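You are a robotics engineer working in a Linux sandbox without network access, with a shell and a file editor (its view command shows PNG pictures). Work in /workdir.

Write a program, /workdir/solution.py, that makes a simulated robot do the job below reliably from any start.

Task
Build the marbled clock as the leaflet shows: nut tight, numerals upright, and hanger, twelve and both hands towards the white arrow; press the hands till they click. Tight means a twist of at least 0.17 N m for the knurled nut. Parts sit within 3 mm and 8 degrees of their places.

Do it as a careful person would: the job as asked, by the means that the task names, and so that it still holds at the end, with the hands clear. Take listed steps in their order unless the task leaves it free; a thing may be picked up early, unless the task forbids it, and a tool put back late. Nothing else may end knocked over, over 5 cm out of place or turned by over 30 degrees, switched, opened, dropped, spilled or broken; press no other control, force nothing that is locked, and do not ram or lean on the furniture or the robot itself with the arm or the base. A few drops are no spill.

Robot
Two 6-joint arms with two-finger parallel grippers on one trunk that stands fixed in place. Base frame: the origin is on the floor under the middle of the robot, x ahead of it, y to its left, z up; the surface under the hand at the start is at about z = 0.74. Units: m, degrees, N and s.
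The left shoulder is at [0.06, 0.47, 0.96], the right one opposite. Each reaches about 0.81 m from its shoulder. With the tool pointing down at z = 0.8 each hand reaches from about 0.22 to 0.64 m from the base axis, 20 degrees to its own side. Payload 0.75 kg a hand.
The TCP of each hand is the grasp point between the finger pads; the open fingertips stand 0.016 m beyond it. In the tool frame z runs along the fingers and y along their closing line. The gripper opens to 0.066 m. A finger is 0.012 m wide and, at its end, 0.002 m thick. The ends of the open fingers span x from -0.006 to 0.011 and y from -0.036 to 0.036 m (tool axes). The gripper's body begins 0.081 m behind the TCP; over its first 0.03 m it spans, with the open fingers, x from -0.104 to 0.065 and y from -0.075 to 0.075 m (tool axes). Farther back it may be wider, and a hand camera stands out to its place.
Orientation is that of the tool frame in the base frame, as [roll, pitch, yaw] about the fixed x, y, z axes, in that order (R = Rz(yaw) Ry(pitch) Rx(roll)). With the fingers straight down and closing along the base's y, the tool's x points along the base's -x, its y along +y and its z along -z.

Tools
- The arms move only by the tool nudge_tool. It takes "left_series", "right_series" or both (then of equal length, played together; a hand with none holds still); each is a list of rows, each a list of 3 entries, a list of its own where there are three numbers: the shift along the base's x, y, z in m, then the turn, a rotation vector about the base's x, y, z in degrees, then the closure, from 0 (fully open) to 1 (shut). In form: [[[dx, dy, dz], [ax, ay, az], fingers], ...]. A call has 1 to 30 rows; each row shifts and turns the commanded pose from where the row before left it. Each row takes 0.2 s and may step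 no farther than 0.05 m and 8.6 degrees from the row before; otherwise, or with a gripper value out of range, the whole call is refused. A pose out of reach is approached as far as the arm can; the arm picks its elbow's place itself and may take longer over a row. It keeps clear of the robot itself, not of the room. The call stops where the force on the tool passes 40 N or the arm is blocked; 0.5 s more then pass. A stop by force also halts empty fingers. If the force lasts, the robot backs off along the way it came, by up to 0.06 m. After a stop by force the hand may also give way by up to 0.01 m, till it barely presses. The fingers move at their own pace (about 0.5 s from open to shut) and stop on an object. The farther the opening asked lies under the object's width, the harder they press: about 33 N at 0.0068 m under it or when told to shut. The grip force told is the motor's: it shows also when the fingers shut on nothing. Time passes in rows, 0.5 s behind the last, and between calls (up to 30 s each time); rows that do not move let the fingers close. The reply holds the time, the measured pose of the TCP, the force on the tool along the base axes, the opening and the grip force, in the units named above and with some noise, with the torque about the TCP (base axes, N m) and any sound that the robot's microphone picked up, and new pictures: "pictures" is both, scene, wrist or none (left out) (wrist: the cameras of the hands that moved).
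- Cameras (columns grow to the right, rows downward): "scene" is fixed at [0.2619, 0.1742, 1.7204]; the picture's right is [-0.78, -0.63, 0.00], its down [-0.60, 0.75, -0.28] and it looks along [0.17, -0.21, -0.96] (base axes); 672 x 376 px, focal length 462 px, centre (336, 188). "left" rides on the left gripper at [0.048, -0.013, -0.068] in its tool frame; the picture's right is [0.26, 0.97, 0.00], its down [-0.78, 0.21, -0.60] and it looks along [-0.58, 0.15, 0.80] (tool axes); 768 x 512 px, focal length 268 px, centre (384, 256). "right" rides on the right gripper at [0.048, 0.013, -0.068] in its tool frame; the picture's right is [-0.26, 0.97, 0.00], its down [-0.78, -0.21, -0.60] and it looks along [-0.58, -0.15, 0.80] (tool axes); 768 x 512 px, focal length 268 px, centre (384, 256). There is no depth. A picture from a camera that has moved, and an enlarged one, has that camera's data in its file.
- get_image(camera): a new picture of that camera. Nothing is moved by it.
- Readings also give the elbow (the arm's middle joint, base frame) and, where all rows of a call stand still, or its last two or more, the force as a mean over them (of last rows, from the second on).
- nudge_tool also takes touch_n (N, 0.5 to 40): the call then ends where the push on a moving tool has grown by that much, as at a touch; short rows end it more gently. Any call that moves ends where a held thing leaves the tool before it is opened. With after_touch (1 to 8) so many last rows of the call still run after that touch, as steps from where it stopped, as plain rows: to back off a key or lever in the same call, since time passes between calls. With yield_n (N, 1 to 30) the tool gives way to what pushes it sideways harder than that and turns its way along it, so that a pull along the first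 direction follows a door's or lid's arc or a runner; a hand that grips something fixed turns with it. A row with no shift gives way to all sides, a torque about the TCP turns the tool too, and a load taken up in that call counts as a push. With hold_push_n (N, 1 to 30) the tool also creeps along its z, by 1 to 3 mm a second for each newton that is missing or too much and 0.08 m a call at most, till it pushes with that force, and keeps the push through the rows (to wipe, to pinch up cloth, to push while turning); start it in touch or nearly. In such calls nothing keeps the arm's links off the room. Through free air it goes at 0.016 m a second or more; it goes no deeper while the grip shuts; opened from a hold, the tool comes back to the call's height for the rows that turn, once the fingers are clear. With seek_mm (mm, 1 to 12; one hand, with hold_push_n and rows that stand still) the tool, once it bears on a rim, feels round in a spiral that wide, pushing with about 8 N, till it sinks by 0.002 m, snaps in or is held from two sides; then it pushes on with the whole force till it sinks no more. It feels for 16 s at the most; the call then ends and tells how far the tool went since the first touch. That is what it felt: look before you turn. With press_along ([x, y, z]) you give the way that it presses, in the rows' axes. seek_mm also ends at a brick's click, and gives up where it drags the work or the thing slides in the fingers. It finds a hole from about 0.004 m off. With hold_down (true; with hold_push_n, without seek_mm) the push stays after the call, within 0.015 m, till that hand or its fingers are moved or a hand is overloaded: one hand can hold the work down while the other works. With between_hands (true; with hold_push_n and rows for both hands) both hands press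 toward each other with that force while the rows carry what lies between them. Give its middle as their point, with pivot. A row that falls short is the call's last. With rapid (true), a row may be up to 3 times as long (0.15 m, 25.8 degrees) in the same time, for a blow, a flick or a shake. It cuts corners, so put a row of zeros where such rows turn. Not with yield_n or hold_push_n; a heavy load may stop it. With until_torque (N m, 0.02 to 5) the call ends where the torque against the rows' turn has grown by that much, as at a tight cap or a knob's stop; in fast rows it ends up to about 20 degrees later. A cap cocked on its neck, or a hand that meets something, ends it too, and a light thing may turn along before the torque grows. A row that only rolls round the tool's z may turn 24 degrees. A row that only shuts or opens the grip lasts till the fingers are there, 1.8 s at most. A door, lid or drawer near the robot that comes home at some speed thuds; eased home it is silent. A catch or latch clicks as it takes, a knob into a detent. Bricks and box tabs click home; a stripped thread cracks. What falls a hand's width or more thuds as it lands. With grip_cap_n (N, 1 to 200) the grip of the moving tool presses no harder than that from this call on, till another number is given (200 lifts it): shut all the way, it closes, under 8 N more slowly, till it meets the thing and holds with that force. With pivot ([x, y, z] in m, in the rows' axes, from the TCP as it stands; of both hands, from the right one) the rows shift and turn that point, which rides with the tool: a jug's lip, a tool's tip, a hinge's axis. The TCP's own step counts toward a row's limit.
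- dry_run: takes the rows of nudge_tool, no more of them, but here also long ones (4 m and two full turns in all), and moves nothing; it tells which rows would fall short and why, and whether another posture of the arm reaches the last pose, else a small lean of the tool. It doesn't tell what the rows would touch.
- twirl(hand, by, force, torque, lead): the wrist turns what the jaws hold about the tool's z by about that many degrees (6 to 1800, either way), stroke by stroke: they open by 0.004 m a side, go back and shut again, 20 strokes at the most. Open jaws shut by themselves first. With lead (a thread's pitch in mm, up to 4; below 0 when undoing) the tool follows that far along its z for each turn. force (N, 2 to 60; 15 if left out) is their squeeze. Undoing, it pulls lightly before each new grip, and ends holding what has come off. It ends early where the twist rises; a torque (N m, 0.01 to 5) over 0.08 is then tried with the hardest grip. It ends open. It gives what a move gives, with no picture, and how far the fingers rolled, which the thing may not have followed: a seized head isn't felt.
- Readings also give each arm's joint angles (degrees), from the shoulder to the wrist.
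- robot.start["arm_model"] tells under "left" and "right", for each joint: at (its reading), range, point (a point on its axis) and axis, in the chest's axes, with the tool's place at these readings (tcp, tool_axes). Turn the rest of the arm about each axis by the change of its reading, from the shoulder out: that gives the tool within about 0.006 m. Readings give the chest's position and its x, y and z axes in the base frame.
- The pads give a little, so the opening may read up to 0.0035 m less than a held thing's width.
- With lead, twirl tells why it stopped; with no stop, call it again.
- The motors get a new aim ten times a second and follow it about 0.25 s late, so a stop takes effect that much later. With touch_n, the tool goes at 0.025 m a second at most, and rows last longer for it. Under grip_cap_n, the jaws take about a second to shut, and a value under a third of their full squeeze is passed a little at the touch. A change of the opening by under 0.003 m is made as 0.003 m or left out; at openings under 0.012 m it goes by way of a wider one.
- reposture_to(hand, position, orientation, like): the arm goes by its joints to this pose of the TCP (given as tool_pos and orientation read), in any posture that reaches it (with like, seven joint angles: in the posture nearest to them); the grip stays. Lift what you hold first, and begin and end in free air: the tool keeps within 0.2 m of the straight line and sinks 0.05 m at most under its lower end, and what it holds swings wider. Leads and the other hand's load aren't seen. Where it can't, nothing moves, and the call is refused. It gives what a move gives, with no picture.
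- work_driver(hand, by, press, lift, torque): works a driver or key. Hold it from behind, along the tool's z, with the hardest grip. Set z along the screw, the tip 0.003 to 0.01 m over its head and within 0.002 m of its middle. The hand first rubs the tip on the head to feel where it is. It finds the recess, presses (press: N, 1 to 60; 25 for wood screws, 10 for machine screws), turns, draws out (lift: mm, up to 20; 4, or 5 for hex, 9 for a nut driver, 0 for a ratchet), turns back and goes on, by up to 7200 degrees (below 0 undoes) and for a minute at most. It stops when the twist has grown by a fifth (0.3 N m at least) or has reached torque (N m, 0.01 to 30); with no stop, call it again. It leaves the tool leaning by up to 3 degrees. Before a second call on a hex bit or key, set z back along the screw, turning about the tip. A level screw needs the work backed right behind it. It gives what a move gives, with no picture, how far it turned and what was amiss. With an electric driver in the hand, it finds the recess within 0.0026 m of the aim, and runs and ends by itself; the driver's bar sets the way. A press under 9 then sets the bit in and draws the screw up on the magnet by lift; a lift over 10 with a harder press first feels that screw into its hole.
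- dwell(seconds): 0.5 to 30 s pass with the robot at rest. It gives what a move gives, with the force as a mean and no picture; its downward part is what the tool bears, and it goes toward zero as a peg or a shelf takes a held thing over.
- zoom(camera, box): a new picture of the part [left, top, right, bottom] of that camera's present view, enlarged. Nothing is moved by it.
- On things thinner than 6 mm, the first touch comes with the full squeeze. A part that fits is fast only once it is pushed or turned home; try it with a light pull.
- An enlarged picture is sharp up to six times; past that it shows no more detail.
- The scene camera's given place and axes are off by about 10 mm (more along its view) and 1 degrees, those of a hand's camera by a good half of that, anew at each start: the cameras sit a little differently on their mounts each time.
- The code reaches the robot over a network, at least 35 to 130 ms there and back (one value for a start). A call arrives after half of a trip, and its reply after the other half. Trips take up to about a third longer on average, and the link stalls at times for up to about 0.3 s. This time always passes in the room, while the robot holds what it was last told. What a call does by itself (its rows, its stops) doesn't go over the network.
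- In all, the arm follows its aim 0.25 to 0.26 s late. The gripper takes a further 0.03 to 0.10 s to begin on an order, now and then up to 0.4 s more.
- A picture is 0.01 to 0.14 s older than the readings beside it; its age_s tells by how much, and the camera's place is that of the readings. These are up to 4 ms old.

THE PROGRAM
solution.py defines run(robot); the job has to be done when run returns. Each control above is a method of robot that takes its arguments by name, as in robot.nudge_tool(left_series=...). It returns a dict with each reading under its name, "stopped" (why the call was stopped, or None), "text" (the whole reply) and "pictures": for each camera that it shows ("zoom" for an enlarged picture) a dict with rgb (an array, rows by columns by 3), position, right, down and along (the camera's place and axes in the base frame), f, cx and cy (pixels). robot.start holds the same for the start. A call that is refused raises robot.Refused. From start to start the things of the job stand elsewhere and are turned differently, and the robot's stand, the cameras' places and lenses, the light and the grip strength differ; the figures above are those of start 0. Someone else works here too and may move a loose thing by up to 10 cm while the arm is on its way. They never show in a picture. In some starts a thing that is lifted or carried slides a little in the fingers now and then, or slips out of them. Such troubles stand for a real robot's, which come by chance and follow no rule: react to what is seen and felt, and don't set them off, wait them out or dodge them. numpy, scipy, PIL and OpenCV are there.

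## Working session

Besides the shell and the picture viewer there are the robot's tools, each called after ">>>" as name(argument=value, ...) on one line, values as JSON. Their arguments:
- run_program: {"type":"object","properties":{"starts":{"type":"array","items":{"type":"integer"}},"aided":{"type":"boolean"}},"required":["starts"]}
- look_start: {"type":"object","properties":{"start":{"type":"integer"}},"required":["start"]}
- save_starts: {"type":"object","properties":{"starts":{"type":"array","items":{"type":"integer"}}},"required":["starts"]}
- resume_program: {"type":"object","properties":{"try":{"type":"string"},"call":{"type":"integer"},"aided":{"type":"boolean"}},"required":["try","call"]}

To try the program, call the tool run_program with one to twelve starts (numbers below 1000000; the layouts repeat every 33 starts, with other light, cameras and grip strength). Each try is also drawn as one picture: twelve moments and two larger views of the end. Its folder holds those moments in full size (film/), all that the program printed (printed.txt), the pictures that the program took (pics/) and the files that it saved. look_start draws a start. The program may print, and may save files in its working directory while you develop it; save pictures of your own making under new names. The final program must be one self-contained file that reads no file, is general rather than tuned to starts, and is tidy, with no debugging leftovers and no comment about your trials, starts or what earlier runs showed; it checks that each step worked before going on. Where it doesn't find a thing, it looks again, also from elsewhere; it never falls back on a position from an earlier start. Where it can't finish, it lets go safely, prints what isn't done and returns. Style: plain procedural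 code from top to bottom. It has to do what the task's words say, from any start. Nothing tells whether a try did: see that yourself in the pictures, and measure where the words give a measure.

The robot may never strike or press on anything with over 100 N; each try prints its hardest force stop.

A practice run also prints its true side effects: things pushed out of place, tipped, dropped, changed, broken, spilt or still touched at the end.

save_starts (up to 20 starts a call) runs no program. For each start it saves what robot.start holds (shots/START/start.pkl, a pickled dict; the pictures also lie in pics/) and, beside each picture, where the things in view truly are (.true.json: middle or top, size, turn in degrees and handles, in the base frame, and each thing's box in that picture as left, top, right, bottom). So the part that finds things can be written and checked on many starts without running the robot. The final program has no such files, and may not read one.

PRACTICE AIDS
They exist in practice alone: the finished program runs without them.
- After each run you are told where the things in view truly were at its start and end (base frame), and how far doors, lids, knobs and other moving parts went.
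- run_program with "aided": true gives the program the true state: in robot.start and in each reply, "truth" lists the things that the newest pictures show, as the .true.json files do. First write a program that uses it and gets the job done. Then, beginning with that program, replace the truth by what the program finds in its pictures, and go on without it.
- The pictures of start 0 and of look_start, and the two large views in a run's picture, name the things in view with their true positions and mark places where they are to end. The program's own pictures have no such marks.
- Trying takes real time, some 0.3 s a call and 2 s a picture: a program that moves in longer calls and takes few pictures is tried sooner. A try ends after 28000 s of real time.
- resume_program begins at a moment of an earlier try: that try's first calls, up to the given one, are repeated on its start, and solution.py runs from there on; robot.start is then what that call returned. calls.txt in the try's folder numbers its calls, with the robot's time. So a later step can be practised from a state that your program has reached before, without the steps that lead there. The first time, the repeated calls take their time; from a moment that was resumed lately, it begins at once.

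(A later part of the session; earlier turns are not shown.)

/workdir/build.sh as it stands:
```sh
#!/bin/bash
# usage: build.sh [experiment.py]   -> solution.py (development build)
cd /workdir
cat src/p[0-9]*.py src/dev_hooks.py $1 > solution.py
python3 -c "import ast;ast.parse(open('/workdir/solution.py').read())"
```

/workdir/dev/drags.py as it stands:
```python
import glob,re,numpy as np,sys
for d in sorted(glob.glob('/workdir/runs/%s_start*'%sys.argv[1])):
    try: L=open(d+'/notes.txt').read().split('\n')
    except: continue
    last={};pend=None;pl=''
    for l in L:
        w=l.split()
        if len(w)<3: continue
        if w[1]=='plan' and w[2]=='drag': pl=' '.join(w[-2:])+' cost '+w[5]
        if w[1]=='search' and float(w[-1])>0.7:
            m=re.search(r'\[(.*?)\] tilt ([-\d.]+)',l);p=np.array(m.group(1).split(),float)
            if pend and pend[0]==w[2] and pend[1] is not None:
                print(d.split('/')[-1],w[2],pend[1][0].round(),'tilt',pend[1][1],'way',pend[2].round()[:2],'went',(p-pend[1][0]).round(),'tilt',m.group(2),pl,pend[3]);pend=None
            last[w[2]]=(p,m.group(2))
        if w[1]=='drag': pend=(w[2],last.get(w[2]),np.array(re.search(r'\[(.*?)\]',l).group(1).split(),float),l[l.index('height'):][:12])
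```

>>> run_program(starts=[2,3,6,8,9,13,15,17,18,19,23,29], aided=true)

```text
start 2: the program ran to its end; ended at 664 s after 422 calls; force stops 0; side effects: none; picture: runs/048_start2/film.png
truly, at the start (base frame, m): clock hanger middle [0.555, -0.085, 0.761], turned -90.0 degrees; rubber washer middle [0.555, -0.15, 0.761], turned 90.0 degrees; marbled clock face middle [0.45, 0.255, 0.786], turned -65.0 degrees; numeral twelve peg middle [0.422, 0.133, 0.76], turned 144.0 degrees; numeral three peg middle [0.444, -0.028, 0.76], turned -34.0 degrees; numeral six peg middle [0.541, -0.233, 0.76], turned 112.0 degrees; numeral nine peg middle [0.365, -0.117, 0.76], turned -4.0 degrees; knurled nut middle [0.324, -0.054, 0.756], turned 29.0 degrees; hour hand middle [0.427, -0.194, 0.756], turned -24.0 degrees; minute hand middle [0.63, -0.164, 0.745], turned -8.0 degrees; folded paint shirt middle [0.43, -0.385, 0.771], turned -89.0 degrees; clock movement middle [0.45, 0.05, 0.78], turned -90.0 degrees; folded paint shirt middle [0.44, -0.381, 0.75], turned -91.0 degrees; green lesson board middle [0.45, 0.05, 0.761], turned -90.0 degrees; thin pin middle [0.336, 0.435, 0.774], turned 90.0 degrees
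truly, at the end (base frame, m): clock hanger middle [0.555, -0.085, 0.761], turned -90.0 degrees; rubber washer middle [0.555, -0.15, 0.761], turned 90.0 degrees; marbled clock face middle [0.45, 0.051, 0.778], turned -88.0 degrees; numeral twelve peg middle [0.33, 0.126, 0.76], turned 45.0 degrees; numeral three peg middle [0.444, -0.028, 0.76], turned -34.0 degrees; numeral nine peg middle [0.365, -0.117, 0.76], turned -4.0 degrees; knurled nut middle [0.324, -0.054, 0.756], turned 29.0 degrees; hour hand middle [0.427, -0.194, 0.756], turned -24.0 degrees; thin pin middle [0.416, 0.475, 0.774], turned 90.0 degrees; thin pin middle [0.455, 0.476, 0.774], turned 90.0 degrees; thin pin middle [0.336, 0.435, 0.774], turned 90.0 degrees; thick pin middle [0.374, 0.435, 0.774], turned 90.0 degrees; thick pin middle [0.415, 0.436, 0.774], turned 90.0 degrees; pin block middle [0.395, 0.455, 0.753], turned -90.0 degrees; folded paint shirt middle [0.43, -0.385, 0.771], turned -89.0 degrees; folded paint shirt middle [0.44, -0.381, 0.75], turned -91.0 degrees
twelve 88 True
three 78 False
The clock is built.

start 3: the program ran to its end; ended at 300 s after 190 calls; force stops 0; side effects: none; picture: runs/048_start3/film.png
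truly, at the start (base frame, m): clock hanger middle [0.555, -0.085, 0.761], turned -90.0 degrees; rubber washer middle [0.555, -0.15, 0.761], turned 90.0 degrees; marbled clock face middle [0.45, 0.255, 0.786], turned -65.0 degrees; numeral twelve peg middle [0.563, 0.052, 0.76], turned 19.0 degrees; numeral three peg middle [0.564, 0.126, 0.76], turned 31.0 degrees; numeral six peg middle [0.594, -0.026, 0.76], turned -48.0 degrees; numeral nine peg middle [0.502, -0.158, 0.76], turned 88.0 degrees; knurled nut middle [0.363, 0.023, 0.756], turned 11.0 degrees; hour hand middle [0.305, -0.003, 0.756], turned 176.0 degrees; minute hand middle [0.308, 0.08, 0.757], turned -129.0 degrees; clock movement middle [0.45, 0.05, 0.78], turned -90.0 degrees; thin pin middle [0.336, 0.435, 0.774], turned 90.0 degrees; green lesson board middle [0.45, 0.05, 0.761], turned -90.0 degrees; thick pin middle [0.374, 0.435, 0.774], turned 90.0 degrees; thick pin middle [0.415, 0.436, 0.774], turned 90.0 degrees; folded paint shirt middle [0.43, -0.385, 0.771], turned -89.0 degrees
truly, at the end (base frame, m): clock hanger middle [0.555, -0.085, 0.761], turned -90.0 degrees; rubber washer middle [0.555, -0.15, 0.761], turned 90.0 degrees; marbled clock face middle [0.45, 0.05, 0.778], turned -90.0 degrees; numeral twelve peg middle [0.563, 0.052, 0.76], turned 19.0 degrees; numeral three peg middle [0.564, 0.126, 0.76], turned 31.0 degrees; numeral six peg middle [0.594, -0.026, 0.76], turned -48.0 degrees; numeral nine peg middle [0.502, -0.158, 0.76], turned 88.0 degrees; knurled nut middle [0.33, 0.245, 0.756], turned 45.0 degrees; hour hand middle [0.305, -0.003, 0.756], turned 176.0 degrees; minute hand middle [0.308, 0.08, 0.757], turned -129.0 degrees; thin pin middle [0.416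, 0.475, 0.774], turned 90.0 degrees; thin pin middle [0.455, 0.476, 0.774], turned 90.0 degrees; thick pin middle [0.335, 0.474, 0.774], turned 90.0 degrees; thin pin middle [0.336, 0.435, 0.774], turned 90.0 degrees; thick pin middle [0.374, 0.435, 0.774], turned 90.0 degrees; thick pin middle [0.415, 0.436, 0.774], turned 90.0 degrees
nut 91 True
The clock is built.

start 6: the program ran to its end; ended at 303 s after 191 calls; force stops 0; side effects: none; picture: runs/048_start6/film.png
truly, at the start (base frame, m): clock hanger middle [0.555, -0.085, 0.761], turned -90.0 degrees; rubber washer middle [0.555, -0.15, 0.761], turned 90.0 degrees; marbled clock face middle [0.45, 0.255, 0.786], turned -65.0 degrees; numeral twelve peg middle [0.368, 0.064, 0.76], turned -75.0 degrees; numeral three peg middle [0.312, 0.169, 0.76], turned -139.0 degrees; numeral six peg middle [0.577, 0.041, 0.76], turned 154.0 degrees; numeral nine peg middle [0.335, -0.043, 0.76], turned -83.0 degrees; knurled nut middle [0.387, -0.133, 0.756], turned 135.0 degrees; hour hand middle [0.617, 0.119, 0.747], turned -91.0 degrees; minute hand middle [0.421, -0.052, 0.757], turned 99.0 degrees; thick pin middle [0.415, 0.436, 0.774], turned 90.0 degrees; thick pin middle [0.374, 0.436, 0.774], turned 90.0 degrees; thin pin middle [0.455, 0.476, 0.774], turned 90.0 degrees; thin pin middle [0.416, 0.475, 0.774], turned 90.0 degrees; thin pin middle [0.336, 0.435, 0.774], turned 90.0 degrees; guide peg middle [0.374, 0.475, 0.765], turned 90.0 degrees
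truly, at the end (base frame, m): marbled clock face middle [0.45, 0.049, 0.778], turned -90.0 degrees; numeral twelve peg middle [0.33, 0.275, 0.76], turned 46.0 degrees; numeral three peg middle [0.312, 0.169, 0.76], turned -139.0 degrees; numeral nine peg middle [0.335, -0.043, 0.76], turned -83.0 degrees; knurled nut middle [0.387, -0.133, 0.756], turned 135.0 degrees; minute hand middle [0.421, -0.052, 0.757], turned 99.0 degrees; thin pin middle [0.455, 0.476, 0.774], turned 90.0 degrees; thin pin middle [0.336, 0.435, 0.774], turned 90.0 degrees; thick pin middle [0.374, 0.436, 0.774], turned 90.0 degrees; thick pin middle [0.415, 0.436, 0.774], turned 90.0 degrees; pin block middle [0.395, 0.455, 0.753], turned -90.0 degrees; folded paint shirt middle [0.43, -0.385, 0.771], turned -89.0 degrees; folded paint shirt middle [0.44, -0.38, 0.75], turned -91.0 degrees; clamp knob middle [0.535, 0.455, 0.749], turned 90.0 degrees; comb bar middle [0.525, 0.73, 0.826], turned -90.0 degrees; comb handle middle [0.332, 0.73, 0.772], turned -90.0 degrees
twelve 83 True
The clock is built.

start 8: the program ran to its end; ended at 603 s after 383 calls; force stops 0; side effects: none; picture: runs/048_start8/film.png
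truly, at the start (base frame, m): clock hanger middle [0.505, 0.015, 0.761], turned -90.0 degrees; rubber washer middle [0.505, -0.05, 0.761], turned 90.0 degrees; marbled clock face middle [0.4, 0.355, 0.786], turned -65.0 degrees; numeral twelve peg middle [0.268, 0.144, 0.76], turned 139.0 degrees; numeral three peg middle [0.32, 0.124, 0.76], turned 9.0 degrees; numeral six peg middle [0.492, 0.145, 0.76], turned 146.0 degrees; numeral nine peg middle [0.396, 0.227, 0.76], turned -108.0 degrees; knurled nut middle [0.308, -0.06, 0.756], turned 17.0 degrees; hour hand middle [0.29, 0.295, 0.756], turned -23.0 degrees; minute hand middle [0.56, -0.001, 0.757], turned 179.0 degrees; thin pin middle [0.286, 0.535, 0.774], turned 90.0 degrees; thick pin middle [0.324, 0.535, 0.774], turned 90.0 degrees; thick pin middle [0.365, 0.536, 0.774], turned 90.0 degrees; thin pin middle [0.366, 0.575, 0.774], turned 90.0 degrees; thick pin middle [0.285, 0.574, 0.774], turned 90.0 degrees; thin pin middle [0.405, 0.576, 0.774], turned 90.0 degrees
truly, at the end (base frame, m): clock hanger middle [0.505, 0.015, 0.761], turned -90.0 degrees; rubber washer middle [0.505, -0.05, 0.761], turned 90.0 degrees; marbled clock face middle [0.4, 0.15, 0.778], turned -89.0 degrees; numeral twelve peg middle [0.268, 0.144, 0.76], turned 139.0 degrees; numeral three peg middle [0.282, 0.224, 0.76], turned -90.0 degrees; numeral six peg middle [0.281, 0.104, 0.76], turned -45.0 degrees; numeral nine peg middle [0.396, 0.227, 0.76], turned -108.0 degrees; knurled nut middle [0.308, -0.06, 0.756], turned 17.0 degrees; hour hand middle [0.29, 0.295, 0.756], turned -23.0 degrees; minute hand middle [0.56, -0.001, 0.757], turned 179.0 degrees; thick pin middle [0.365, 0.536, 0.774], turned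 90.0 degrees; thin pin middle [0.366, 0.575, 0.774], turned 90.0 degrees; thin pin middle [0.405, 0.576, 0.774], turned 90.0 degrees; thin pin middle [0.286, 0.535, 0.774], turned 90.0 degrees; guide peg middle [0.324, 0.575, 0.765], turned 90.0 degrees; pin block middle [0.345, 0.555, 0.753], turned -90.0 degrees
six 92 True
three 84 True
nine 77 False
The clock is built.

start 9: the program ran to its end; ended at 311 s after 216 calls; force stops 0; side effects: none; picture: runs/048_start9/film.png
truly, at the start (base frame, m): clock hanger middle [0.555, -0.085, 0.761], turned -90.0 degrees; rubber washer middle [0.555, -0.15, 0.761], turned 90.0 degrees; marbled clock face middle [0.45, 0.255, 0.786], turned -65.0 degrees; numeral twelve peg middle [0.536, 0.159, 0.76], turned 123.0 degrees; numeral three peg middle [0.649, 0.069, 0.748], turned 177.0 degrees; numeral six peg middle [0.397, -0.086, 0.76], turned 81.0 degrees; numeral nine peg middle [0.3, -0.189, 0.76], turned -57.0 degrees; knurled nut middle [0.616, -0.032, 0.752], turned -33.0 degrees; hour hand middle [0.31, -0.003, 0.756], turned 92.0 degrees; minute hand middle [0.543, 0.017, 0.757], turned -133.0 degrees; clock movement middle [0.45, 0.05, 0.78], turned -90.0 degrees; green lesson board middle [0.45, 0.05, 0.761], turned -90.0 degrees; thin pin middle [0.336, 0.435, 0.774], turned 90.0 degrees; thick pin middle [0.374, 0.435, 0.774], turned 90.0 degrees; thick pin middle [0.415, 0.436, 0.774], turned 90.0 degrees; thin pin middle [0.416, 0.475, 0.774], turned 90.0 degrees
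truly, at the end (base frame, m): clock hanger middle [0.555, -0.085, 0.761], turned -90.0 degrees; rubber washer middle [0.555, -0.15, 0.761], turned 90.0 degrees; marbled clock face middle [0.449, 0.05, 0.778], turned -88.0 degrees; numeral twelve peg middle [0.536, 0.159, 0.76], turned 123.0 degrees; numeral three peg middle [0.649, 0.069, 0.748], turned 177.0 degrees; numeral six peg middle [0.397, -0.086, 0.76], turned 81.0 degrees; numeral nine peg middle [0.3, -0.189, 0.76], turned -57.0 degrees; knurled nut middle [0.616, -0.032, 0.752], turned -33.0 degrees; hour hand middle [0.31, -0.003, 0.756], turned 92.0 degrees; minute hand middle [0.543, 0.017, 0.757], turned -133.0 degrees; thin pin middle [0.416, 0.475, 0.774], turned 90.0 degrees; thin pin middle [0.455, 0.476, 0.774], turned 90.0 degrees; thick pin middle [0.335, 0.474, 0.774], turned 90.0 degrees; thin pin middle [0.336, 0.435, 0.774], turned 90.0 degrees; thick pin middle [0.374, 0.435, 0.774], turned 90.0 degrees; thick pin middle [0.415, 0.436, 0.774], turned 90.0 degrees
minute 80 False
The clock is built.

start 13: the program ran to its end; ended at 511 s after 326 calls; force stops 0; side effects: none; picture: runs/048_start13/film.png
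truly, at the start (base frame, m): clock hanger middle [0.505, -0.085, 0.761], turned -90.0 degrees; rubber washer middle [0.505, -0.15, 0.761], turned 90.0 degrees; marbled clock face middle [0.4, 0.255, 0.786], turned -65.0 degrees; numeral twelve peg middle [0.608, -0.221, 0.748], turned -150.0 degrees; numeral three peg middle [0.294, 0.077, 0.76], turned -19.0 degrees; numeral six peg middle [0.517, 0.021, 0.76], turned -52.0 degrees; numeral nine peg middle [0.424, 0.126, 0.76], turned 89.0 degrees; knurled nut middle [0.504, 0.084, 0.756], turned -84.0 degrees; hour hand middle [0.327, 0.011, 0.756], turned -174.0 degrees; minute hand middle [0.337, -0.106, 0.757], turned -167.0 degrees; clock movement middle [0.4, 0.05, 0.78], turned -90.0 degrees; green lesson board middle [0.4, 0.05, 0.761], turned -90.0 degrees; thick pin middle [0.324, 0.435, 0.774], turned 90.0 degrees; thin pin middle [0.286, 0.435, 0.774], turned 90.0 degrees; thick pin middle [0.365, 0.436, 0.774], turned 90.0 degrees; thin pin middle [0.366, 0.475, 0.774], turned 90.0 degrees
truly, at the end (base frame, m): clock hanger middle [0.505, -0.085, 0.761], turned -90.0 degrees; rubber washer middle [0.505, -0.15, 0.761], turned 90.0 degrees; marbled clock face middle [0.401, 0.049, 0.778], turned -89.0 degrees; numeral three peg middle [0.294, 0.077, 0.76], turned -19.0 degrees; numeral six peg middle [0.517, 0.021, 0.76], turned -52.0 degrees; numeral nine peg middle [0.278, -0.056, 0.76], turned 93.0 degrees; knurled nut middle [0.504, 0.084, 0.756], turned -84.0 degrees; hour hand middle [0.327, 0.011, 0.756], turned -174.0 degrees; minute hand middle [0.337, -0.106, 0.757], turned -167.0 degrees; thick pin middle [0.365, 0.436, 0.774], turned 90.0 degrees; thick pin middle [0.324, 0.435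, 0.774], turned 90.0 degrees; pin block middle [0.345, 0.455, 0.753], turned -90.0 degrees; folded paint shirt middle [0.38, -0.385, 0.771], turned -89.0 degrees; clamp knob middle [0.485, 0.455, 0.749], turned 90.0 degrees; folded paint shirt middle [0.39, -0.381, 0.75], turned -91.0 degrees; yellow paint shirt middle [0.699, -0.408, 0.776], its own corners (two of the hem, then the upper outer ends) [[0.695, -0.329, 0.745], [0.703, -0.401, 0.745], [0.601, -0.457, 0.745], [0.776, -0.353, 0.745]], the middle of its top edge [0.676, -0.492, 0.749], 21% lying open
nine 80 True
hour 79 False
The clock is built.

start 15: the program ran to its end; ended at 708 s after 437 calls; force stops 0; side effects: none; picture: runs/048_start15/film.png
truly, at the start (base frame, m): clock hanger middle [0.505, -0.135, 0.761], turned -90.0 degrees; rubber washer middle [0.505, -0.2, 0.761], turned 90.0 degrees; marbled clock face middle [0.4, 0.205, 0.786], turned -65.0 degrees; numeral twelve peg middle [0.478, -0.049, 0.76], turned 10.0 degrees; numeral three peg middle [0.427, 0.077, 0.76], turned -142.0 degrees; numeral six peg middle [0.452, -0.215, 0.76], turned -6.0 degrees; numeral nine peg middle [0.523, 0.019, 0.76], turned 29.0 degrees; knurled nut middle [0.323, -0.012, 0.756], turned -169.0 degrees; hour hand middle [0.538, 0.109, 0.756], turned -75.0 degrees; minute hand middle [0.386, -0.246, 0.757], turned 180.0 degrees; clock movement middle [0.4, 0.0, 0.78], turned -90.0 degrees; green lesson board middle [0.4, 0.0, 0.761], turned -90.0 degrees; thick pin middle [0.365, 0.386, 0.774], turned 90.0 degrees; thick pin middle [0.324, 0.386, 0.774], turned 90.0 degrees; thin pin middle [0.286, 0.385, 0.774], turned 90.0 degrees; thin pin middle [0.366, 0.425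, 0.774], turned 90.0 degrees
truly, at the end (base frame, m): clock hanger middle [0.505, -0.135, 0.761], turned -90.0 degrees; rubber washer middle [0.505, -0.2, 0.761], turned 90.0 degrees; marbled clock face middle [0.4, 0.001, 0.778], turned -88.0 degrees; numeral twelve peg middle [0.282, -0.253, 0.76], turned 1.0 degrees; numeral three peg middle [0.28, -0.045, 0.76], turned -134.0 degrees; numeral six peg middle [0.452, -0.215, 0.76], turned -6.0 degrees; numeral nine peg middle [0.523, 0.019, 0.76], turned 29.0 degrees; knurled nut middle [0.323, -0.012, 0.756], turned -169.0 degrees; hour hand middle [0.538, 0.109, 0.756], turned -75.0 degrees; minute hand middle [0.386, -0.246, 0.757], turned 180.0 degrees; thin pin middle [0.405, 0.426, 0.774], turned 90.0 degrees; thin pin middle [0.366, 0.425, 0.774], turned 90.0 degrees; folded paint shirt middle [0.38, -0.435, 0.771], turned -89.0 degrees; thick pin middle [0.365, 0.386, 0.774], turned 90.0 degrees; guide peg middle [0.324, 0.425, 0.765], turned 90.0 degrees; thick pin middle [0.285, 0.424, 0.774], turned 90.0 degrees
twelve 92 True
three 82 True
nut 78 False
The clock is built.

start 17: the program ran to its end; ended at 438 s after 298 calls; force stops 0; side effects: none; picture: runs/048_start17/film.png
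truly, at the start (base frame, m): clock hanger middle [0.555, -0.085, 0.761], turned -90.0 degrees; rubber washer middle [0.555, -0.15, 0.761], turned 90.0 degrees; marbled clock face middle [0.45, 0.255, 0.786], turned -65.0 degrees; numeral twelve peg middle [0.355, -0.137, 0.76], turned 152.0 degrees; numeral three peg middle [0.385, 0.091, 0.76], turned -157.0 degrees; numeral six peg middle [0.624, -0.057, 0.748], turned -149.0 degrees; numeral nine peg middle [0.432, -0.192, 0.76], turned 132.0 degrees; knurled nut middle [0.606, -0.004, 0.756], turned 85.0 degrees; hour hand middle [0.385, 0.161, 0.756], turned 35.0 degrees; minute hand middle [0.364, 0.016, 0.757], turned 143.0 degrees; clock movement middle [0.45, 0.05, 0.78], turned -90.0 degrees; green lesson board middle [0.45, 0.05, 0.761], turned -90.0 degrees; thin pin middle [0.336, 0.435, 0.774], turned 90.0 degrees; thick pin middle [0.374, 0.436, 0.774], turned 90.0 degrees; thick pin middle [0.415, 0.436, 0.774], turned 90.0 degrees; folded paint shirt middle [0.43, -0.385, 0.771], turned -89.0 degrees
truly, at the end (base frame, m): clock hanger middle [0.555, -0.085, 0.761], turned -90.0 degrees; rubber washer middle [0.555, -0.15, 0.761], turned 90.0 degrees; marbled clock face middle [0.451, 0.049, 0.778], turned -89.0 degrees; numeral twelve peg middle [0.355, -0.137, 0.76], turned 152.0 degrees; numeral three peg middle [0.332, 0.126, 0.76], turned 104.0 degrees; numeral six peg middle [0.624, -0.057, 0.748], turned -149.0 degrees; numeral nine peg middle [0.432, -0.192, 0.76], turned 132.0 degrees; knurled nut middle [0.606, -0.004, 0.756], turned 85.0 degrees; hour hand middle [0.385, 0.161, 0.756], turned 35.0 degrees; minute hand middle [0.364, 0.016, 0.757], turned 143.0 degrees; thin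 pin middle [0.455, 0.476, 0.774], turned 90.0 degrees; thin pin middle [0.336, 0.435, 0.774], turned 90.0 degrees; thick pin middle [0.374, 0.436, 0.774], turned 90.0 degrees; thick pin middle [0.415, 0.436, 0.774], turned 90.0 degrees; pin block middle [0.395, 0.455, 0.753], turned -90.0 degrees; folded paint shirt middle [0.43, -0.385, 0.771], turned -89.0 degrees
three 77 True
minute 75 False
The clock is built.

start 18: the program ran to its end; ended at 307 s after 205 calls; force stops 0; side effects: none; picture: runs/048_start18/film.png
truly, at the start (base frame, m): clock hanger middle [0.555, -0.085, 0.761], turned -90.0 degrees; rubber washer middle [0.555, -0.15, 0.761], turned 90.0 degrees; marbled clock face middle [0.45, 0.255, 0.786], turned -65.0 degrees; numeral twelve peg middle [0.446, -0.019, 0.76], turned -28.0 degrees; numeral three peg middle [0.299, 0.066, 0.76], turned -69.0 degrees; numeral six peg middle [0.514, -0.225, 0.76], turned -76.0 degrees; numeral nine peg middle [0.349, 0.154, 0.76], turned 139.0 degrees; knurled nut middle [0.386, -0.152, 0.756], turned 12.0 degrees; hour hand middle [0.373, 0.076, 0.756], turned -31.0 degrees; minute hand middle [0.382, -0.085, 0.757], turned -146.0 degrees; thick pin middle [0.415, 0.436, 0.774], turned 90.0 degrees; thick pin middle [0.374, 0.435, 0.774], turned 90.0 degrees; thin pin middle [0.336, 0.435, 0.774], turned 90.0 degrees; thin pin middle [0.416, 0.475, 0.774], turned 90.0 degrees; thin pin middle [0.455, 0.476, 0.774], turned 90.0 degrees; clock movement middle [0.45, 0.05, 0.78], turned -90.0 degrees
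truly, at the end (base frame, m): clock hanger middle [0.555, -0.085, 0.761], turned -90.0 degrees; rubber washer middle [0.555, -0.15, 0.761], turned 90.0 degrees; marbled clock face middle [0.449, 0.051, 0.778], turned -87.0 degrees; numeral twelve peg middle [0.446, -0.019, 0.76], turned -28.0 degrees; numeral three peg middle [0.299, 0.066, 0.76], turned -69.0 degrees; numeral six peg middle [0.514, -0.225, 0.76], turned -76.0 degrees; numeral nine peg middle [0.349, 0.154, 0.76], turned 139.0 degrees; knurled nut middle [0.386, -0.152, 0.756], turned 12.0 degrees; hour hand middle [0.36, -0.194, 0.756], turned 0.0 degrees; minute hand middle [0.382, -0.085, 0.757], turned -146.0 degrees; thin pin middle [0.416, 0.475, 0.774], turned 90.0 degrees; thin pin middle [0.455, 0.476, 0.774], turned 90.0 degrees; thick pin middle [0.335, 0.474, 0.774], turned 90.0 degrees; thin pin middle [0.336, 0.435, 0.774], turned 90.0 degrees; thick pin middle [0.374, 0.435, 0.774], turned 90.0 degrees; thick pin middle [0.415, 0.436, 0.774], turned 90.0 degrees
hour 84 True
The clock is built.

start 19: the program ran to its end; ended at 324 s after 194 calls; force stops 0; side effects: none; picture: runs/048_start19/film.png
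truly, at the start (base frame, m): clock hanger middle [0.505, -0.135, 0.761], turned -90.0 degrees; rubber washer middle [0.505, -0.2, 0.761], turned 90.0 degrees; marbled clock face middle [0.4, 0.205, 0.786], turned -65.0 degrees; numeral twelve peg middle [0.507, -0.044, 0.76], turned -86.0 degrees; numeral three peg middle [0.268, -0.165, 0.76], turned 118.0 degrees; numeral six peg middle [0.334, -0.242, 0.76], turned 134.0 degrees; numeral nine peg middle [0.474, -0.284, 0.76], turned -54.0 degrees; knurled nut middle [0.365, -0.075, 0.756], turned -179.0 degrees; hour hand middle [0.313, 0.161, 0.756], turned 6.0 degrees; minute hand middle [0.287, 0.088, 0.757], turned -108.0 degrees; clock movement middle [0.4, 0.0, 0.78], turned -90.0 degrees; green lesson board middle [0.4, 0.0, 0.761], turned -90.0 degrees; folded paint shirt middle [0.38, -0.435, 0.771], turned -89.0 degrees; folded paint shirt middle [0.39, -0.431, 0.75], turned -91.0 degrees; thin pin middle [0.286, 0.385, 0.774], turned 90.0 degrees; thick pin middle [0.324, 0.385, 0.774], turned 90.0 degrees
truly, at the end (base frame, m): clock hanger middle [0.505, -0.135, 0.761], turned -90.0 degrees; rubber washer middle [0.505, -0.2, 0.761], turned 90.0 degrees; marbled clock face middle [0.401, 0.0, 0.778], turned -88.0 degrees; numeral twelve peg middle [0.507, -0.044, 0.76], turned -86.0 degrees; numeral three peg middle [0.268, -0.165, 0.76], turned 118.0 degrees; numeral six peg middle [0.334, -0.242, 0.76], turned 134.0 degrees; numeral nine peg middle [0.474, -0.284, 0.76], turned -54.0 degrees; knurled nut middle [0.281, -0.254, 0.756], turned -131.0 degrees; minute hand middle [0.287, 0.088, 0.757], turned -108.0 degrees; folded paint shirt middle [0.38, -0.435, 0.771], turned -89.0 degrees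; folded paint shirt middle [0.39, -0.431, 0.75], turned -91.0 degrees; yellow paint shirt middle [0.699, -0.458, 0.776], its own corners (two of the hem, then the upper outer ends) [[0.695, -0.379, 0.745], [0.703, -0.451, 0.745], [0.601, -0.507, 0.745], [0.776, -0.403, 0.745]], the middle of its top edge [0.676, -0.542, 0.749], 21% lying open; leaflet middle [0.684, 0.68, 0.873], turned -90.0 degrees; shirt basket middle [0.69, -0.455, 0.782], turned 180.0 degrees
nut 83 True
The clock is built.

start 23: the program ran to its end; ended at 305 s after 200 calls; force stops 0; side effects: none; picture: runs/048_start23/film.png
truly, at the start (base frame, m): clock hanger middle [0.505, 0.015, 0.761], turned -90.0 degrees; rubber washer middle [0.505, -0.05, 0.761], turned 90.0 degrees; marbled clock face middle [0.4, 0.355, 0.786], turned -65.0 degrees; numeral twelve peg middle [0.337, -0.07, 0.76], turned 163.0 degrees; numeral three peg middle [0.534, 0.275, 0.76], turned 32.0 degrees; numeral six peg middle [0.267, -0.079, 0.76], turned -97.0 degrees; numeral nine peg middle [0.393, -0.096, 0.76], turned 0.0 degrees; knurled nut middle [0.441, 0.075, 0.756], turned -92.0 degrees; hour hand middle [0.538, 0.083, 0.756], turned 24.0 degrees; minute hand middle [0.51, 0.195, 0.757], turned -52.0 degrees; clock movement middle [0.4, 0.15, 0.78], turned -90.0 degrees; green lesson board middle [0.4, 0.15, 0.761], turned -90.0 degrees; thin pin middle [0.286, 0.535, 0.774], turned 90.0 degrees; thick pin middle [0.324, 0.536, 0.774], turned 90.0 degrees; thick pin middle [0.365, 0.536, 0.774], turned 90.0 degrees; thin pin middle [0.366, 0.575, 0.774], turned 90.0 degrees
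truly, at the end (base frame, m): clock hanger middle [0.505, 0.015, 0.761], turned -90.0 degrees; rubber washer middle [0.505, -0.05, 0.761], turned 90.0 degrees; marbled clock face middle [0.401, 0.149, 0.778], turned -89.0 degrees; numeral twelve peg middle [0.337, -0.07, 0.76], turned 163.0 degrees; numeral three peg middle [0.534, 0.275, 0.76], turned 32.0 degrees; numeral six peg middle [0.267, -0.079, 0.76], turned -97.0 degrees; numeral nine peg middle [0.393, -0.096, 0.76], turned 0.0 degrees; knurled nut middle [0.28, -0.012, 0.756], turned -97.0 degrees; hour hand middle [0.538, 0.083, 0.756], turned 24.0 degrees; minute hand middle [0.51, 0.195, 0.757], turned -52.0 degrees; pin block middle [0.345, 0.555, 0.753], turned -90.0 degrees; clamp knob middle [0.485, 0.555, 0.749], turned 90.0 degrees; folded paint shirt middle [0.38, -0.285, 0.771], turned -89.0 degrees; folded paint shirt middle [0.39, -0.28, 0.75], turned -91.0 degrees; comb bar middle [0.475, 0.83, 0.826], turned -90.0 degrees; yellow paint shirt middle [0.699, -0.308, 0.776], its own corners (two of the hem, then the upper outer ends) [[0.695, -0.229, 0.745], [0.703, -0.301, 0.745], [0.601, -0.357, 0.745], [0.776, -0.253, 0.745]], the middle of its top edge [0.676, -0.392, 0.749], 21% lying open
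nut 85 True
The clock is built.

start 29: the program ran to its end; ended at 385 s after 242 calls; force stops 0; side effects: none; picture: runs/048_start29/film.png
truly, at the start (base frame, m): clock hanger middle [0.505, -0.135, 0.761], turned -90.0 degrees; rubber washer middle [0.505, -0.2, 0.761], turned 90.0 degrees; marbled clock face middle [0.4, 0.205, 0.786], turned -65.0 degrees; numeral twelve peg middle [0.592, -0.266, 0.748], turned -176.0 degrees; numeral three peg middle [0.609, -0.063, 0.748], turned -111.0 degrees; numeral six peg middle [0.365, -0.062, 0.76], turned 175.0 degrees; numeral nine peg middle [0.448, -0.067, 0.76], turned -27.0 degrees; knurled nut middle [0.315, -0.078, 0.756], turned -135.0 degrees; hour hand middle [0.374, -0.207, 0.756], turned -44.0 degrees; minute hand middle [0.455, 0.093, 0.757], turned 7.0 degrees; clock movement middle [0.4, 0.0, 0.78], turned -90.0 degrees; green lesson board middle [0.4, 0.0, 0.761], turned -90.0 degrees; thin pin middle [0.286, 0.385, 0.774], turned 90.0 degrees; thick pin middle [0.324, 0.385, 0.774], turned 90.0 degrees; thick pin middle [0.365, 0.386, 0.774], turned 90.0 degrees; thin pin middle [0.366, 0.425, 0.774], turned 90.0 degrees
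truly, at the end (base frame, m): clock hanger middle [0.505, -0.135, 0.761], turned -90.0 degrees; rubber washer middle [0.505, -0.2, 0.761], turned 90.0 degrees; marbled clock face middle [0.401, 0.0, 0.778], turned -88.0 degrees; numeral three peg middle [0.609, -0.063, 0.748], turned -111.0 degrees; numeral nine peg middle [0.282, -0.103, 0.76], turned -43.0 degrees; knurled nut middle [0.315, -0.078, 0.756], turned -135.0 degrees; hour hand middle [0.374, -0.207, 0.756], turned -44.0 degrees; minute hand middle [0.31, 0.125, 0.757], turned 0.0 degrees; folded paint shirt middle [0.38, -0.435, 0.771], turned -89.0 degrees; thick pin middle [0.365, 0.386, 0.774], turned 90.0 degrees; thick pin middle [0.285, 0.424, 0.774], turned 90.0 degrees; thick pin middle [0.324, 0.385, 0.774], turned 90.0 degrees; folded paint shirt middle [0.39, -0.431, 0.75], turned -91.0 degrees; thin pin middle [0.286, 0.385, 0.774], turned 90.0 degrees; pin block middle [0.345, 0.405, 0.753], turned -90.0 degrees; comb bar middle [0.475, 0.68, 0.826], turned -90.0 degrees
minute 92 True
nine 82 True
The clock is built.
```

```bash
cd /workdir; python3 dev/brief.py 048; python3 dev/drags.py 048
```

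```text
2 Po1P:twe D:thrFAIL  
3 Po1P:nut  
6 Po0P:twe  
8 Po1P:six P:thr :ninFAIL  
9 Po1:minFAIL  
13 Po0P:nin :houFAIL  
15 Po1P:twe P:thr :nutFAIL  
17 Po1P:thr :minFAIL  
18 Po0P:hou  
19 Po1P:nut  
23 Po1P:nut  
29 Po0P:min P:nin  
048_start2 three [ -7. -78. 766.] tilt 42.57 way [-32. -32.] went [ 1. -0. -2.] tilt 0.0 260.0 -45 cost 17.35 height 0.19 
```

```bash
cd /workdir && cat dev.sh && wc -l src/*.py && grep -n "#DEV" src/p*.py | wc -l && ls runs | tail -5
```

```text
#!/bin/bash
cd /workdir; ./build.sh "exp/common.py $1"
    67 src/dev_hooks.py
   180 src/p1_geom.py
   220 src/p2_move.py
   436 src/p3_calib.py
   164 src/p4_models.py
   252 src/p5_see.py
    59 src/p6_face.py
   151 src/p7_find.py
   227 src/p8_plan.py
   352 src/p9a_handle.py
   261 src/p9b_job.py
  2369 total
45
048_start29
048_start3
048_start6
048_start8
048_start9
```

```bash
cd /workdir && cat src/p1_geom.py src/p2_move.py
```

```text
"""Builds the marbled clock with two arms.

Lengths are in mm and angles in degrees. Poses are 4 x 4 matrices in the board's frame: the origin
lies under the shaft, x points the way of the white arrow, and z is the height over the floor.
"""
import itertools
import re

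import cv2
import numpy as np
from scipy import ndimage
from scipy.spatial.transform import Rotation
import pickle, time  #DEV


# ---------------------------------------------------------------- geometry

def frame(rotation=np.eye(3), position=(0, 0, 0)):
    T = np.zeros(np.broadcast_shapes(np.shape(rotation)[:-2], np.shape(position)[:-1]) + (4, 4))
    T[..., :3, :3], T[..., :3, 3], T[..., 3, 3] = rotation, position, 1
    return T


def vector(*parts):
    return np.stack(np.broadcast_arrays(*parts), -1).astype(float)


def shift(x, y, z):
    return frame(position=vector(x, y, z))


def turn(axis, angle):
    """The pose turned by an angle about axis 0 (x), 1 (y) or 2 (z)."""
    c, s = np.cos(np.radians(angle)), np.sin(np.radians(angle))
    i, j = (axis + 1) % 3, (axis + 2) % 3
    T = np.zeros(np.shape(angle) + (4, 4))
    T[..., i, i], T[..., i, j], T[..., j, i], T[..., j, j] = c, -s, s, c
    T[..., axis, axis] = T[..., 3, 3] = 1
    return T


def twist(v):
    """The pose given by a shift v[:3] and a rotation vector v[3:]."""
    return frame(cv2.Rodrigues(np.radians(v[3:6], dtype=float))[0], v[:3])


def untwist(T):
    return np.r_[T[:3, 3], Rotation.from_matrix(T[:3, :3]).as_rotvec(degrees=True)]


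def inverse(T):
    return np.linalg.inv(T)


def apply(T, points):
    """Carries points by a pose; with a stack of poses, by each of them."""
    offset = T[..., :3, 3] if np.ndim(points) == 1 else T[..., None, :3, 3]
    return np.asarray(points) @ np.swapaxes(T[..., :3, :3], -1, -2) + offset


def raised(T, height):
    return shift(0, 0, height) @ T


def wrap(angle):
    return (angle + 180) % 360 - 180


def bearing(v):
    return np.degrees(np.arctan2(v[..., 1], v[..., 0]))


def slope(v):
    """The angle between a direction and straight up."""
    return np.degrees(np.arctan2(norm(v[..., :2]), v[..., 2]))


def norm(v):
    return np.linalg.norm(v, axis=-1)


def ring(radius, z, count=24, x=0.0, y=0.0):
    a = np.arange(count) * 2 * np.pi / count
    return np.c_[x + radius * np.cos(a), y + radius * np.sin(a), np.full(count, float(z))]


def rectangle(x0, x1, y0, y1, z):
    return np.array([[x0, y0, z], [x1, y0, z], [x1, y1, z], [x0, y1, z]], float)


# ---------------------------------------------------------------- the arms

SIDE = {'right': 1.0, 'left': -1.0}
OTHER = {'right': 'left', 'left': 'right'}
SHOULDER = {'right': np.array([60.0, -470.0, 960.0]), 'left': np.array([60.0, 470.0, 960.0])}
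UPPER_ARM, FOREARM, HAND, KNEE = 305.85, 300.0, 199.7, 11.227
JOINT_LOW = np.array([-170, -100, 22, -165, 12, -169])
JOINT_HIGH = np.array([170, 70, 160, 165, 121, 169])
WIDEST = 66.0

STATE = {}   # the robot and the board's place
ARM = {}     # per arm: readings, command, calibration
WORLD = {}   # per part: its pose as last seen


def arccos(x):
    return np.degrees(np.arccos(np.clip(x, -1, 1)))


def forward(hand, q):
    """The tool's pose in the base frame as the motors read it."""
    s, q = SIDE[hand], np.moveaxis(q, -1, 0)
    waist = turn(2, s * q[0])
    fore = waist @ turn(1, q[1] + q[2] - 90)
    T = fore @ turn(0, s * q[3]) @ turn(1, q[4]) @ turn(0, s * q[5]) @ turn(1, 90)
    upper = (waist @ turn(1, q[1] + KNEE))[..., :3, 2]
    T[..., :3, 3] = SHOULDER[hand] + UPPER_ARM * upper + FOREARM * fore[..., :3, 0] + HAND * T[..., :3, 2]
    return T


def backward(hand, T):
    """The joint angles for a tool pose in the base frame; out of reach, the arm is stretched."""
    s = SIDE[hand]
    wrist = T[..., :3, 3] - HAND * T[..., :3, 2] - SHOULDER[hand]
    d = norm(wrist)
    bend = arccos((d * d - UPPER_ARM ** 2 - FOREARM ** 2) / (2 * UPPER_ARM * FOREARM))
    rise = arccos((d * d + UPPER_ARM ** 2 - FOREARM ** 2) / (2 * UPPER_ARM * d))
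    q1, q2 = slope(wrist) - rise - KNEE, bend + KNEE
    M = turn(1, 90 - q1 - q2) @ turn(2, -bearing(wrist)) @ T @ turn(1, -90)
    return vector(s * bearing(wrist), q1, q2, s * bearing(vector(-M[..., 2, 0], M[..., 1, 0])),
                  arccos(M[..., 0, 0]), s * bearing(M[..., 0, [2, 1]]))


def arm_errors(hand, x):
    """Splits an arm's calibration into the stand's pose, the joints' offsets and the tool's offset."""
    stand = shift(*SHOULDER[hand]) @ twist(x[:6]) @ shift(*-SHOULDER[hand])
    return STATE['board_from_base'] @ stand, x[6:12], twist(x[12:18] + x[18:24])


def tool_at(hand, q, x=None):
    """Where the tool truly is, in the board's frame, when the motors read q."""
    stand, offsets, tool = arm_errors(hand, ARM[hand]['x'] if x is None else x)
    return stand @ forward(hand, q + offsets) @ tool


def joints_for(hand, T):
    """What the motors read when the tool truly is at T."""
    stand, offsets, tool = ARM[hand]['errors']
    return backward(hand, inverse(stand) @ T @ inverse(tool)) - offsets


def tool(hand):
    return tool_at(hand, ARM[hand]['q'])


TIP = np.array([3.5, 0.0, 16.0])   # the middle of the fingertips' edge in the tool's frame


def pinch(point, heading, lean):
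    """The tool's pose with its fingertips at a point.

    The camera's side faces the heading, and the fingers lean that way; at a lean of 30 degrees the
    camera is straight over the fingertips.
    """
    return frame(position=point) @ turn(2, heading) @ turn(1, -lean) @ turn(0, 180) @ shift(*-TIP)


def fingertips(T):
    return apply(T, TIP)


def finger_hull(opening, side, length=22.0):
    """The corners of the end of one finger in the tool's frame."""
    return np.array([[x, side * (opening / 2 + y), 16 - d] for d in (0, length)
                     for x in (-1.5 - 0.344 * d, 8.43 + 0.196 * d)
                     for y in (-0.07 + 0.091 * d, 1.59 + 0.449 * d)])


FINGER_ROOT = np.array([[x, y, z] for z, xs, ys in ((-18, (-13, 15), (5, 17)), (-27, (-18, 18), (7, 33)),
                                                    (-65, (-28, 25), (8, 60))) for x in xs for y in ys], float)


# ---------------------------------------------------------------- moving

# A joint stays put until its command has moved through this much slack, either way.
SLACK = np.array([0.18, 0.72, 0.35, 0.07, 0.1, 0.18])
SAG = np.array([0.0, -1.1, -0.4, 0.0, -0.3, 0.0])
TRAVEL_HEIGHT = 842.0


def listen(reply):
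    """Notes a click of the part that is being handled."""
    if re.search('heard:.*(snap|click)', reply['text']):
        STATE['clicked'].add(STATE['handling'])
        note('HEARD', STATE['handling'], reply['text'][-200:].split('\n')[-1], 'left_tool_pos' in reply or 'right_tool_pos' in reply)  #DEV


def read(reply):
    """Takes the readings of both arms from a reply."""
    listen(reply)
    for hand, arm in ARM.items():
        if hand + '_tool_pos' not in reply:
            continue
        rotation = Rotation.from_euler('xyz', reply[hand + '_orientation'], degrees=True).as_matrix()
        arm['read'] = frame(rotation, np.array(reply[hand + '_tool_pos']) * 1000)
        arm['q'], arm['link'] = backward(hand, arm['read']), None
        arm['opening'] = reply[hand + '_opening'] * 1000
        arm['squeeze'] = reply[hand + '_grip_force']
        arm['force'] = np.array(reply[hand + '_wrist_force'])
    STATE['time'] = reply['time']  #DEV
    return reply


def rows_to(hand, goal):
    """The rows of nudge_tool that lead the joints' command to a goal; what rounding leaves over is carried on."""
    arm = ARM[hand]
    for count in itertools.count(1):
        poses = [forward(hand, q) for q in np.linspace(arm['command'], goal, count + 1)]
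        if all(norm(step[:3]) < 45 and norm(step[3:]) < 8.3
               for step in (untwist(inverse(A) @ B) for A, B in zip(poses, poses[1:]))):
            break
    rows = []
    for T in poses[1:]:
        step = np.round(T[:3, 3] - arm['sent'][:3, 3], 1)
        rotation = np.round(untwist(T @ inverse(arm['sent']))[3:], 2)
        arm['sent'] = frame(twist(np.r_[0, 0, 0, rotation])[:3, :3] @ arm['sent'][:3, :3], arm['sent'][:3, 3] + step)
        rows.append([list(step / 1000), list(rotation), float(1 - arm['asked'] / WIDEST)])
    arm['slack'] = np.clip(arm['slack'] + goal - arm['command'], -SLACK, SLACK)
    arm['command'] = goal
    return rows


def assume_command(hand, command, in_step):
    arm = ARM[hand]
    arm['command'], arm['sent'], arm['in_step'] = command, forward(hand, command), in_step


def send(hand, commands, free=True, **options):
    """Leads the joints' command through a list of values. A free move ends with nothing in the tool's way."""
    arm = ARM[hand]
    rows = [row for goal in commands for row in rows_to(hand, np.clip(goal, JOINT_LOW, JOINT_HIGH))]
    for first in range(0, len(rows), 30):
        reply = read(STATE['robot'].nudge_tool(**{hand + '_series': rows[first:first + 30]}, **options))
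        trace('send', hand, reply, len(rows), options)  #DEV
        if reply['stopped']:
            assume_command(hand, arm['q'] + arm['lag'] + arm['slack'], False)
            return reply
    behind = arm['command'] - arm['slack'] - arm['q'] - arm['lag']
    if free and abs(behind).max() < 3:
        arm['lag'] += 0.7 * behind
    elif free:
        note('BEHIND', hand, behind, arm['q'])  #DEV
        arm['in_step'] = False
    return reply


def commands_along(hand, path):
    """The commands that make the joints follow a path, with their slack taken up ahead of each move."""
    arm = ARM[hand]
    slack, last, commands = arm['slack'], arm['command'] - arm['lag'] - arm['slack'], []
    for q in path:
        step = q - last
        moving = abs(step) > 0.02
        slack = np.where(moving, np.sign(step) * SLACK, slack)
        last = np.where(moving, q, last)
        commands.append(last + arm['lag'] + slack)
    return commands


def line(hand, A, B, step):
    """The joint angles along the straight line from tool pose A to B, without A itself."""
    a, b = fingertips(A), fingertips(B)
    rotation = untwist(inverse(A) @ B)[3:]
    count = int(max(1, np.ceil(norm(b - a) / step), np.ceil(norm(rotation) / min(step, 8))))
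    path = []
    for t in np.arange(1, count + 1) / count:
        R = (A @ twist(np.r_[0, 0, 0, rotation * t]))[:3, :3]
        path.append(joints_for(hand, frame(R, a + (b - a) * t - R @ TIP)))
    return path


def aim(hand):
    """The pose that the tool would have if nothing were in its way."""
    arm = ARM[hand]
    return tool_at(hand, arm['command'] - arm['lag'] - arm['slack'])


def glide(hand, T, step=8.0, free=True, **options):
    """Moves straight to T by so many mm a row."""
    return send(hand, commands_along(hand, line(hand, aim(hand), T, step)), free, **options)


def set_posture(hand, q):
    """Goes to the joint angles q in free air and makes the command known again."""
    arm = ARM[hand]
    T = forward(hand, q + SAG)
    orientation = Rotation.from_matrix(T[:3, :3]).as_euler('xyz', degrees=True)
    try:
        reply = read(STATE['robot'].reposture_to(hand=hand, position=list(T[:3, 3] / 1000),
                                                 orientation=list(orientation), like=list(np.insert(q + SAG, 2, 0))))
    except STATE['robot'].Refused:
        note('REFUSED', hand, q)  #DEV
        return
    trace('posture', hand, reply)  #DEV
    assume_command(hand, q + SAG, True)
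    arm['lag'] = SAG.copy()
    arm['slack'] = np.clip(q - arm['q'], -SLACK, SLACK)


def at_height(T, height):
    return raised(T, max(0.0, height - fingertips(T)[2]))


def off_leaflet(T):
    """The tool's pose drawn back as far as the gripper needs to pass the leaflet."""
    foot, half = STATE['leaflet']
    x, y, z = apply(inverse(foot) @ T, GRIPPER).T
    return shift(-((x + 12 - LEAFLET_LEAN * z) * (abs(y) < half + 20) * (z < 280)).max(initial=0), 0, 0) @ T


def travel(hand, T, height=TRAVEL_HEIGHT):
    """Goes up, over everything on the table and straight down to T."""
    arm = ARM[hand]
    here = aim(hand)
    if norm(untwist(inverse(here) @ T)[3:]) < 12 and norm((fingertips(here) - fingertips(T))[:2]) < 10:
        return glide(hand, T, 15)
    over_here, over_there = at_height(here, height), at_height(T, height)
    path = line(hand, here, over_here, 20)
    if not arm['in_step']:
        send(hand, commands_along(hand, path))
        set_posture(hand, path[-1])
        path = path[-1:]
    start, goal = path[-1], joints_for(hand, over_there)
    path.append(start)
    count = int(np.ceil(abs((goal - start) / [4, 4, 5, 8, 8, 8]).max())) + 1
    for q in np.linspace(start, goal, count + 1)[1:]:
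        between = tool_at(hand, q)
        clear = off_leaflet(at_height(between, height - 1))
        path.append(q if np.allclose(clear, between) else joints_for(hand, clear))
    if fingertips(T)[2] < height:
        path += [goal] + line(hand, over_there, T, 12)
    else:
        path[-1] = goal
    return send(hand, commands_along(hand, path))


def set_opening(hand, opening, free=True, **options):
    """Opens or shuts the fingers where the tool stands."""
    ARM[hand]['asked'] = opening
    return send(hand, [ARM[hand]['command']], free, **options)


def miss(hand, T, q=None):
    """How far the held part, or else the fingertips, are from where they would be with the tool at T."""
    arm = ARM[hand]
    point = arm['grip'][:3, 3] if arm['holds'] else TIP
    return apply(T, point) - apply(tool_at(hand, arm['q'] if q is None else q), point)


def wrist_bend(hand, way):
    """How the wrist's first two joints must bend to take the held part, or the fingertips, so far sideways."""
    q, T = ARM[hand]['q'], tool(hand)
    levers = np.array([-miss(hand, T, q + 0.1 * e)[:2] for e in np.eye(6)[3:5]]) / 0.1
    return np.r_[0, 0, 0, np.linalg.solve(levers @ levers.T + 0.05 * np.eye(2), levers @ way[:2]), 0]


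def trim(hand, T, tolerance):
    """Takes out what the tool misses T by sideways, by bending the wrist, which has the least slack."""
    arm = ARM[hand]
    for _ in range(4):
        if norm(miss(hand, T)[:2]) > tolerance:
            q = arm['command'] - arm['lag'] - arm['slack'] + wrist_bend(hand, miss(hand, T))
            send(hand, commands_along(hand, [q]))


def park(hand):
    """Swings an arm out to its own side, high over the table."""
    arm = ARM[hand]
    if arm['parked']:
        return
    q = np.array([-5.0, -9.0, 108.0, 0.0, 75.0, np.clip(arm['q'][5], -150, 150)])
    travel(hand, tool_at(hand, q), max(TRAVEL_HEIGHT + 40, min(fingertips(tool(hand))[2], 950)))
    arm['parked'] = True


def use(hand):
    """Clears the table for one arm."""
    park(OTHER[hand])
    ARM[hand]['parked'] = False


STIFFNESS = np.array([43, 265, 227, 10.4, 37, 10.4])   # of the joints, in N m a radian


def yield_for(hand, point, force):
    """How far the joints' command must lead them for a point of the tool to push with a force."""
    q = ARM[hand]['q']
    here = apply(tool_at(hand, q), point)
    levers = np.array([apply(tool_at(hand, q + 0.1 * e), point) - here for e in np.eye(6)]) / np.radians(0.1) / 1000
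    return np.degrees(levers @ force / STIFFNESS)
```

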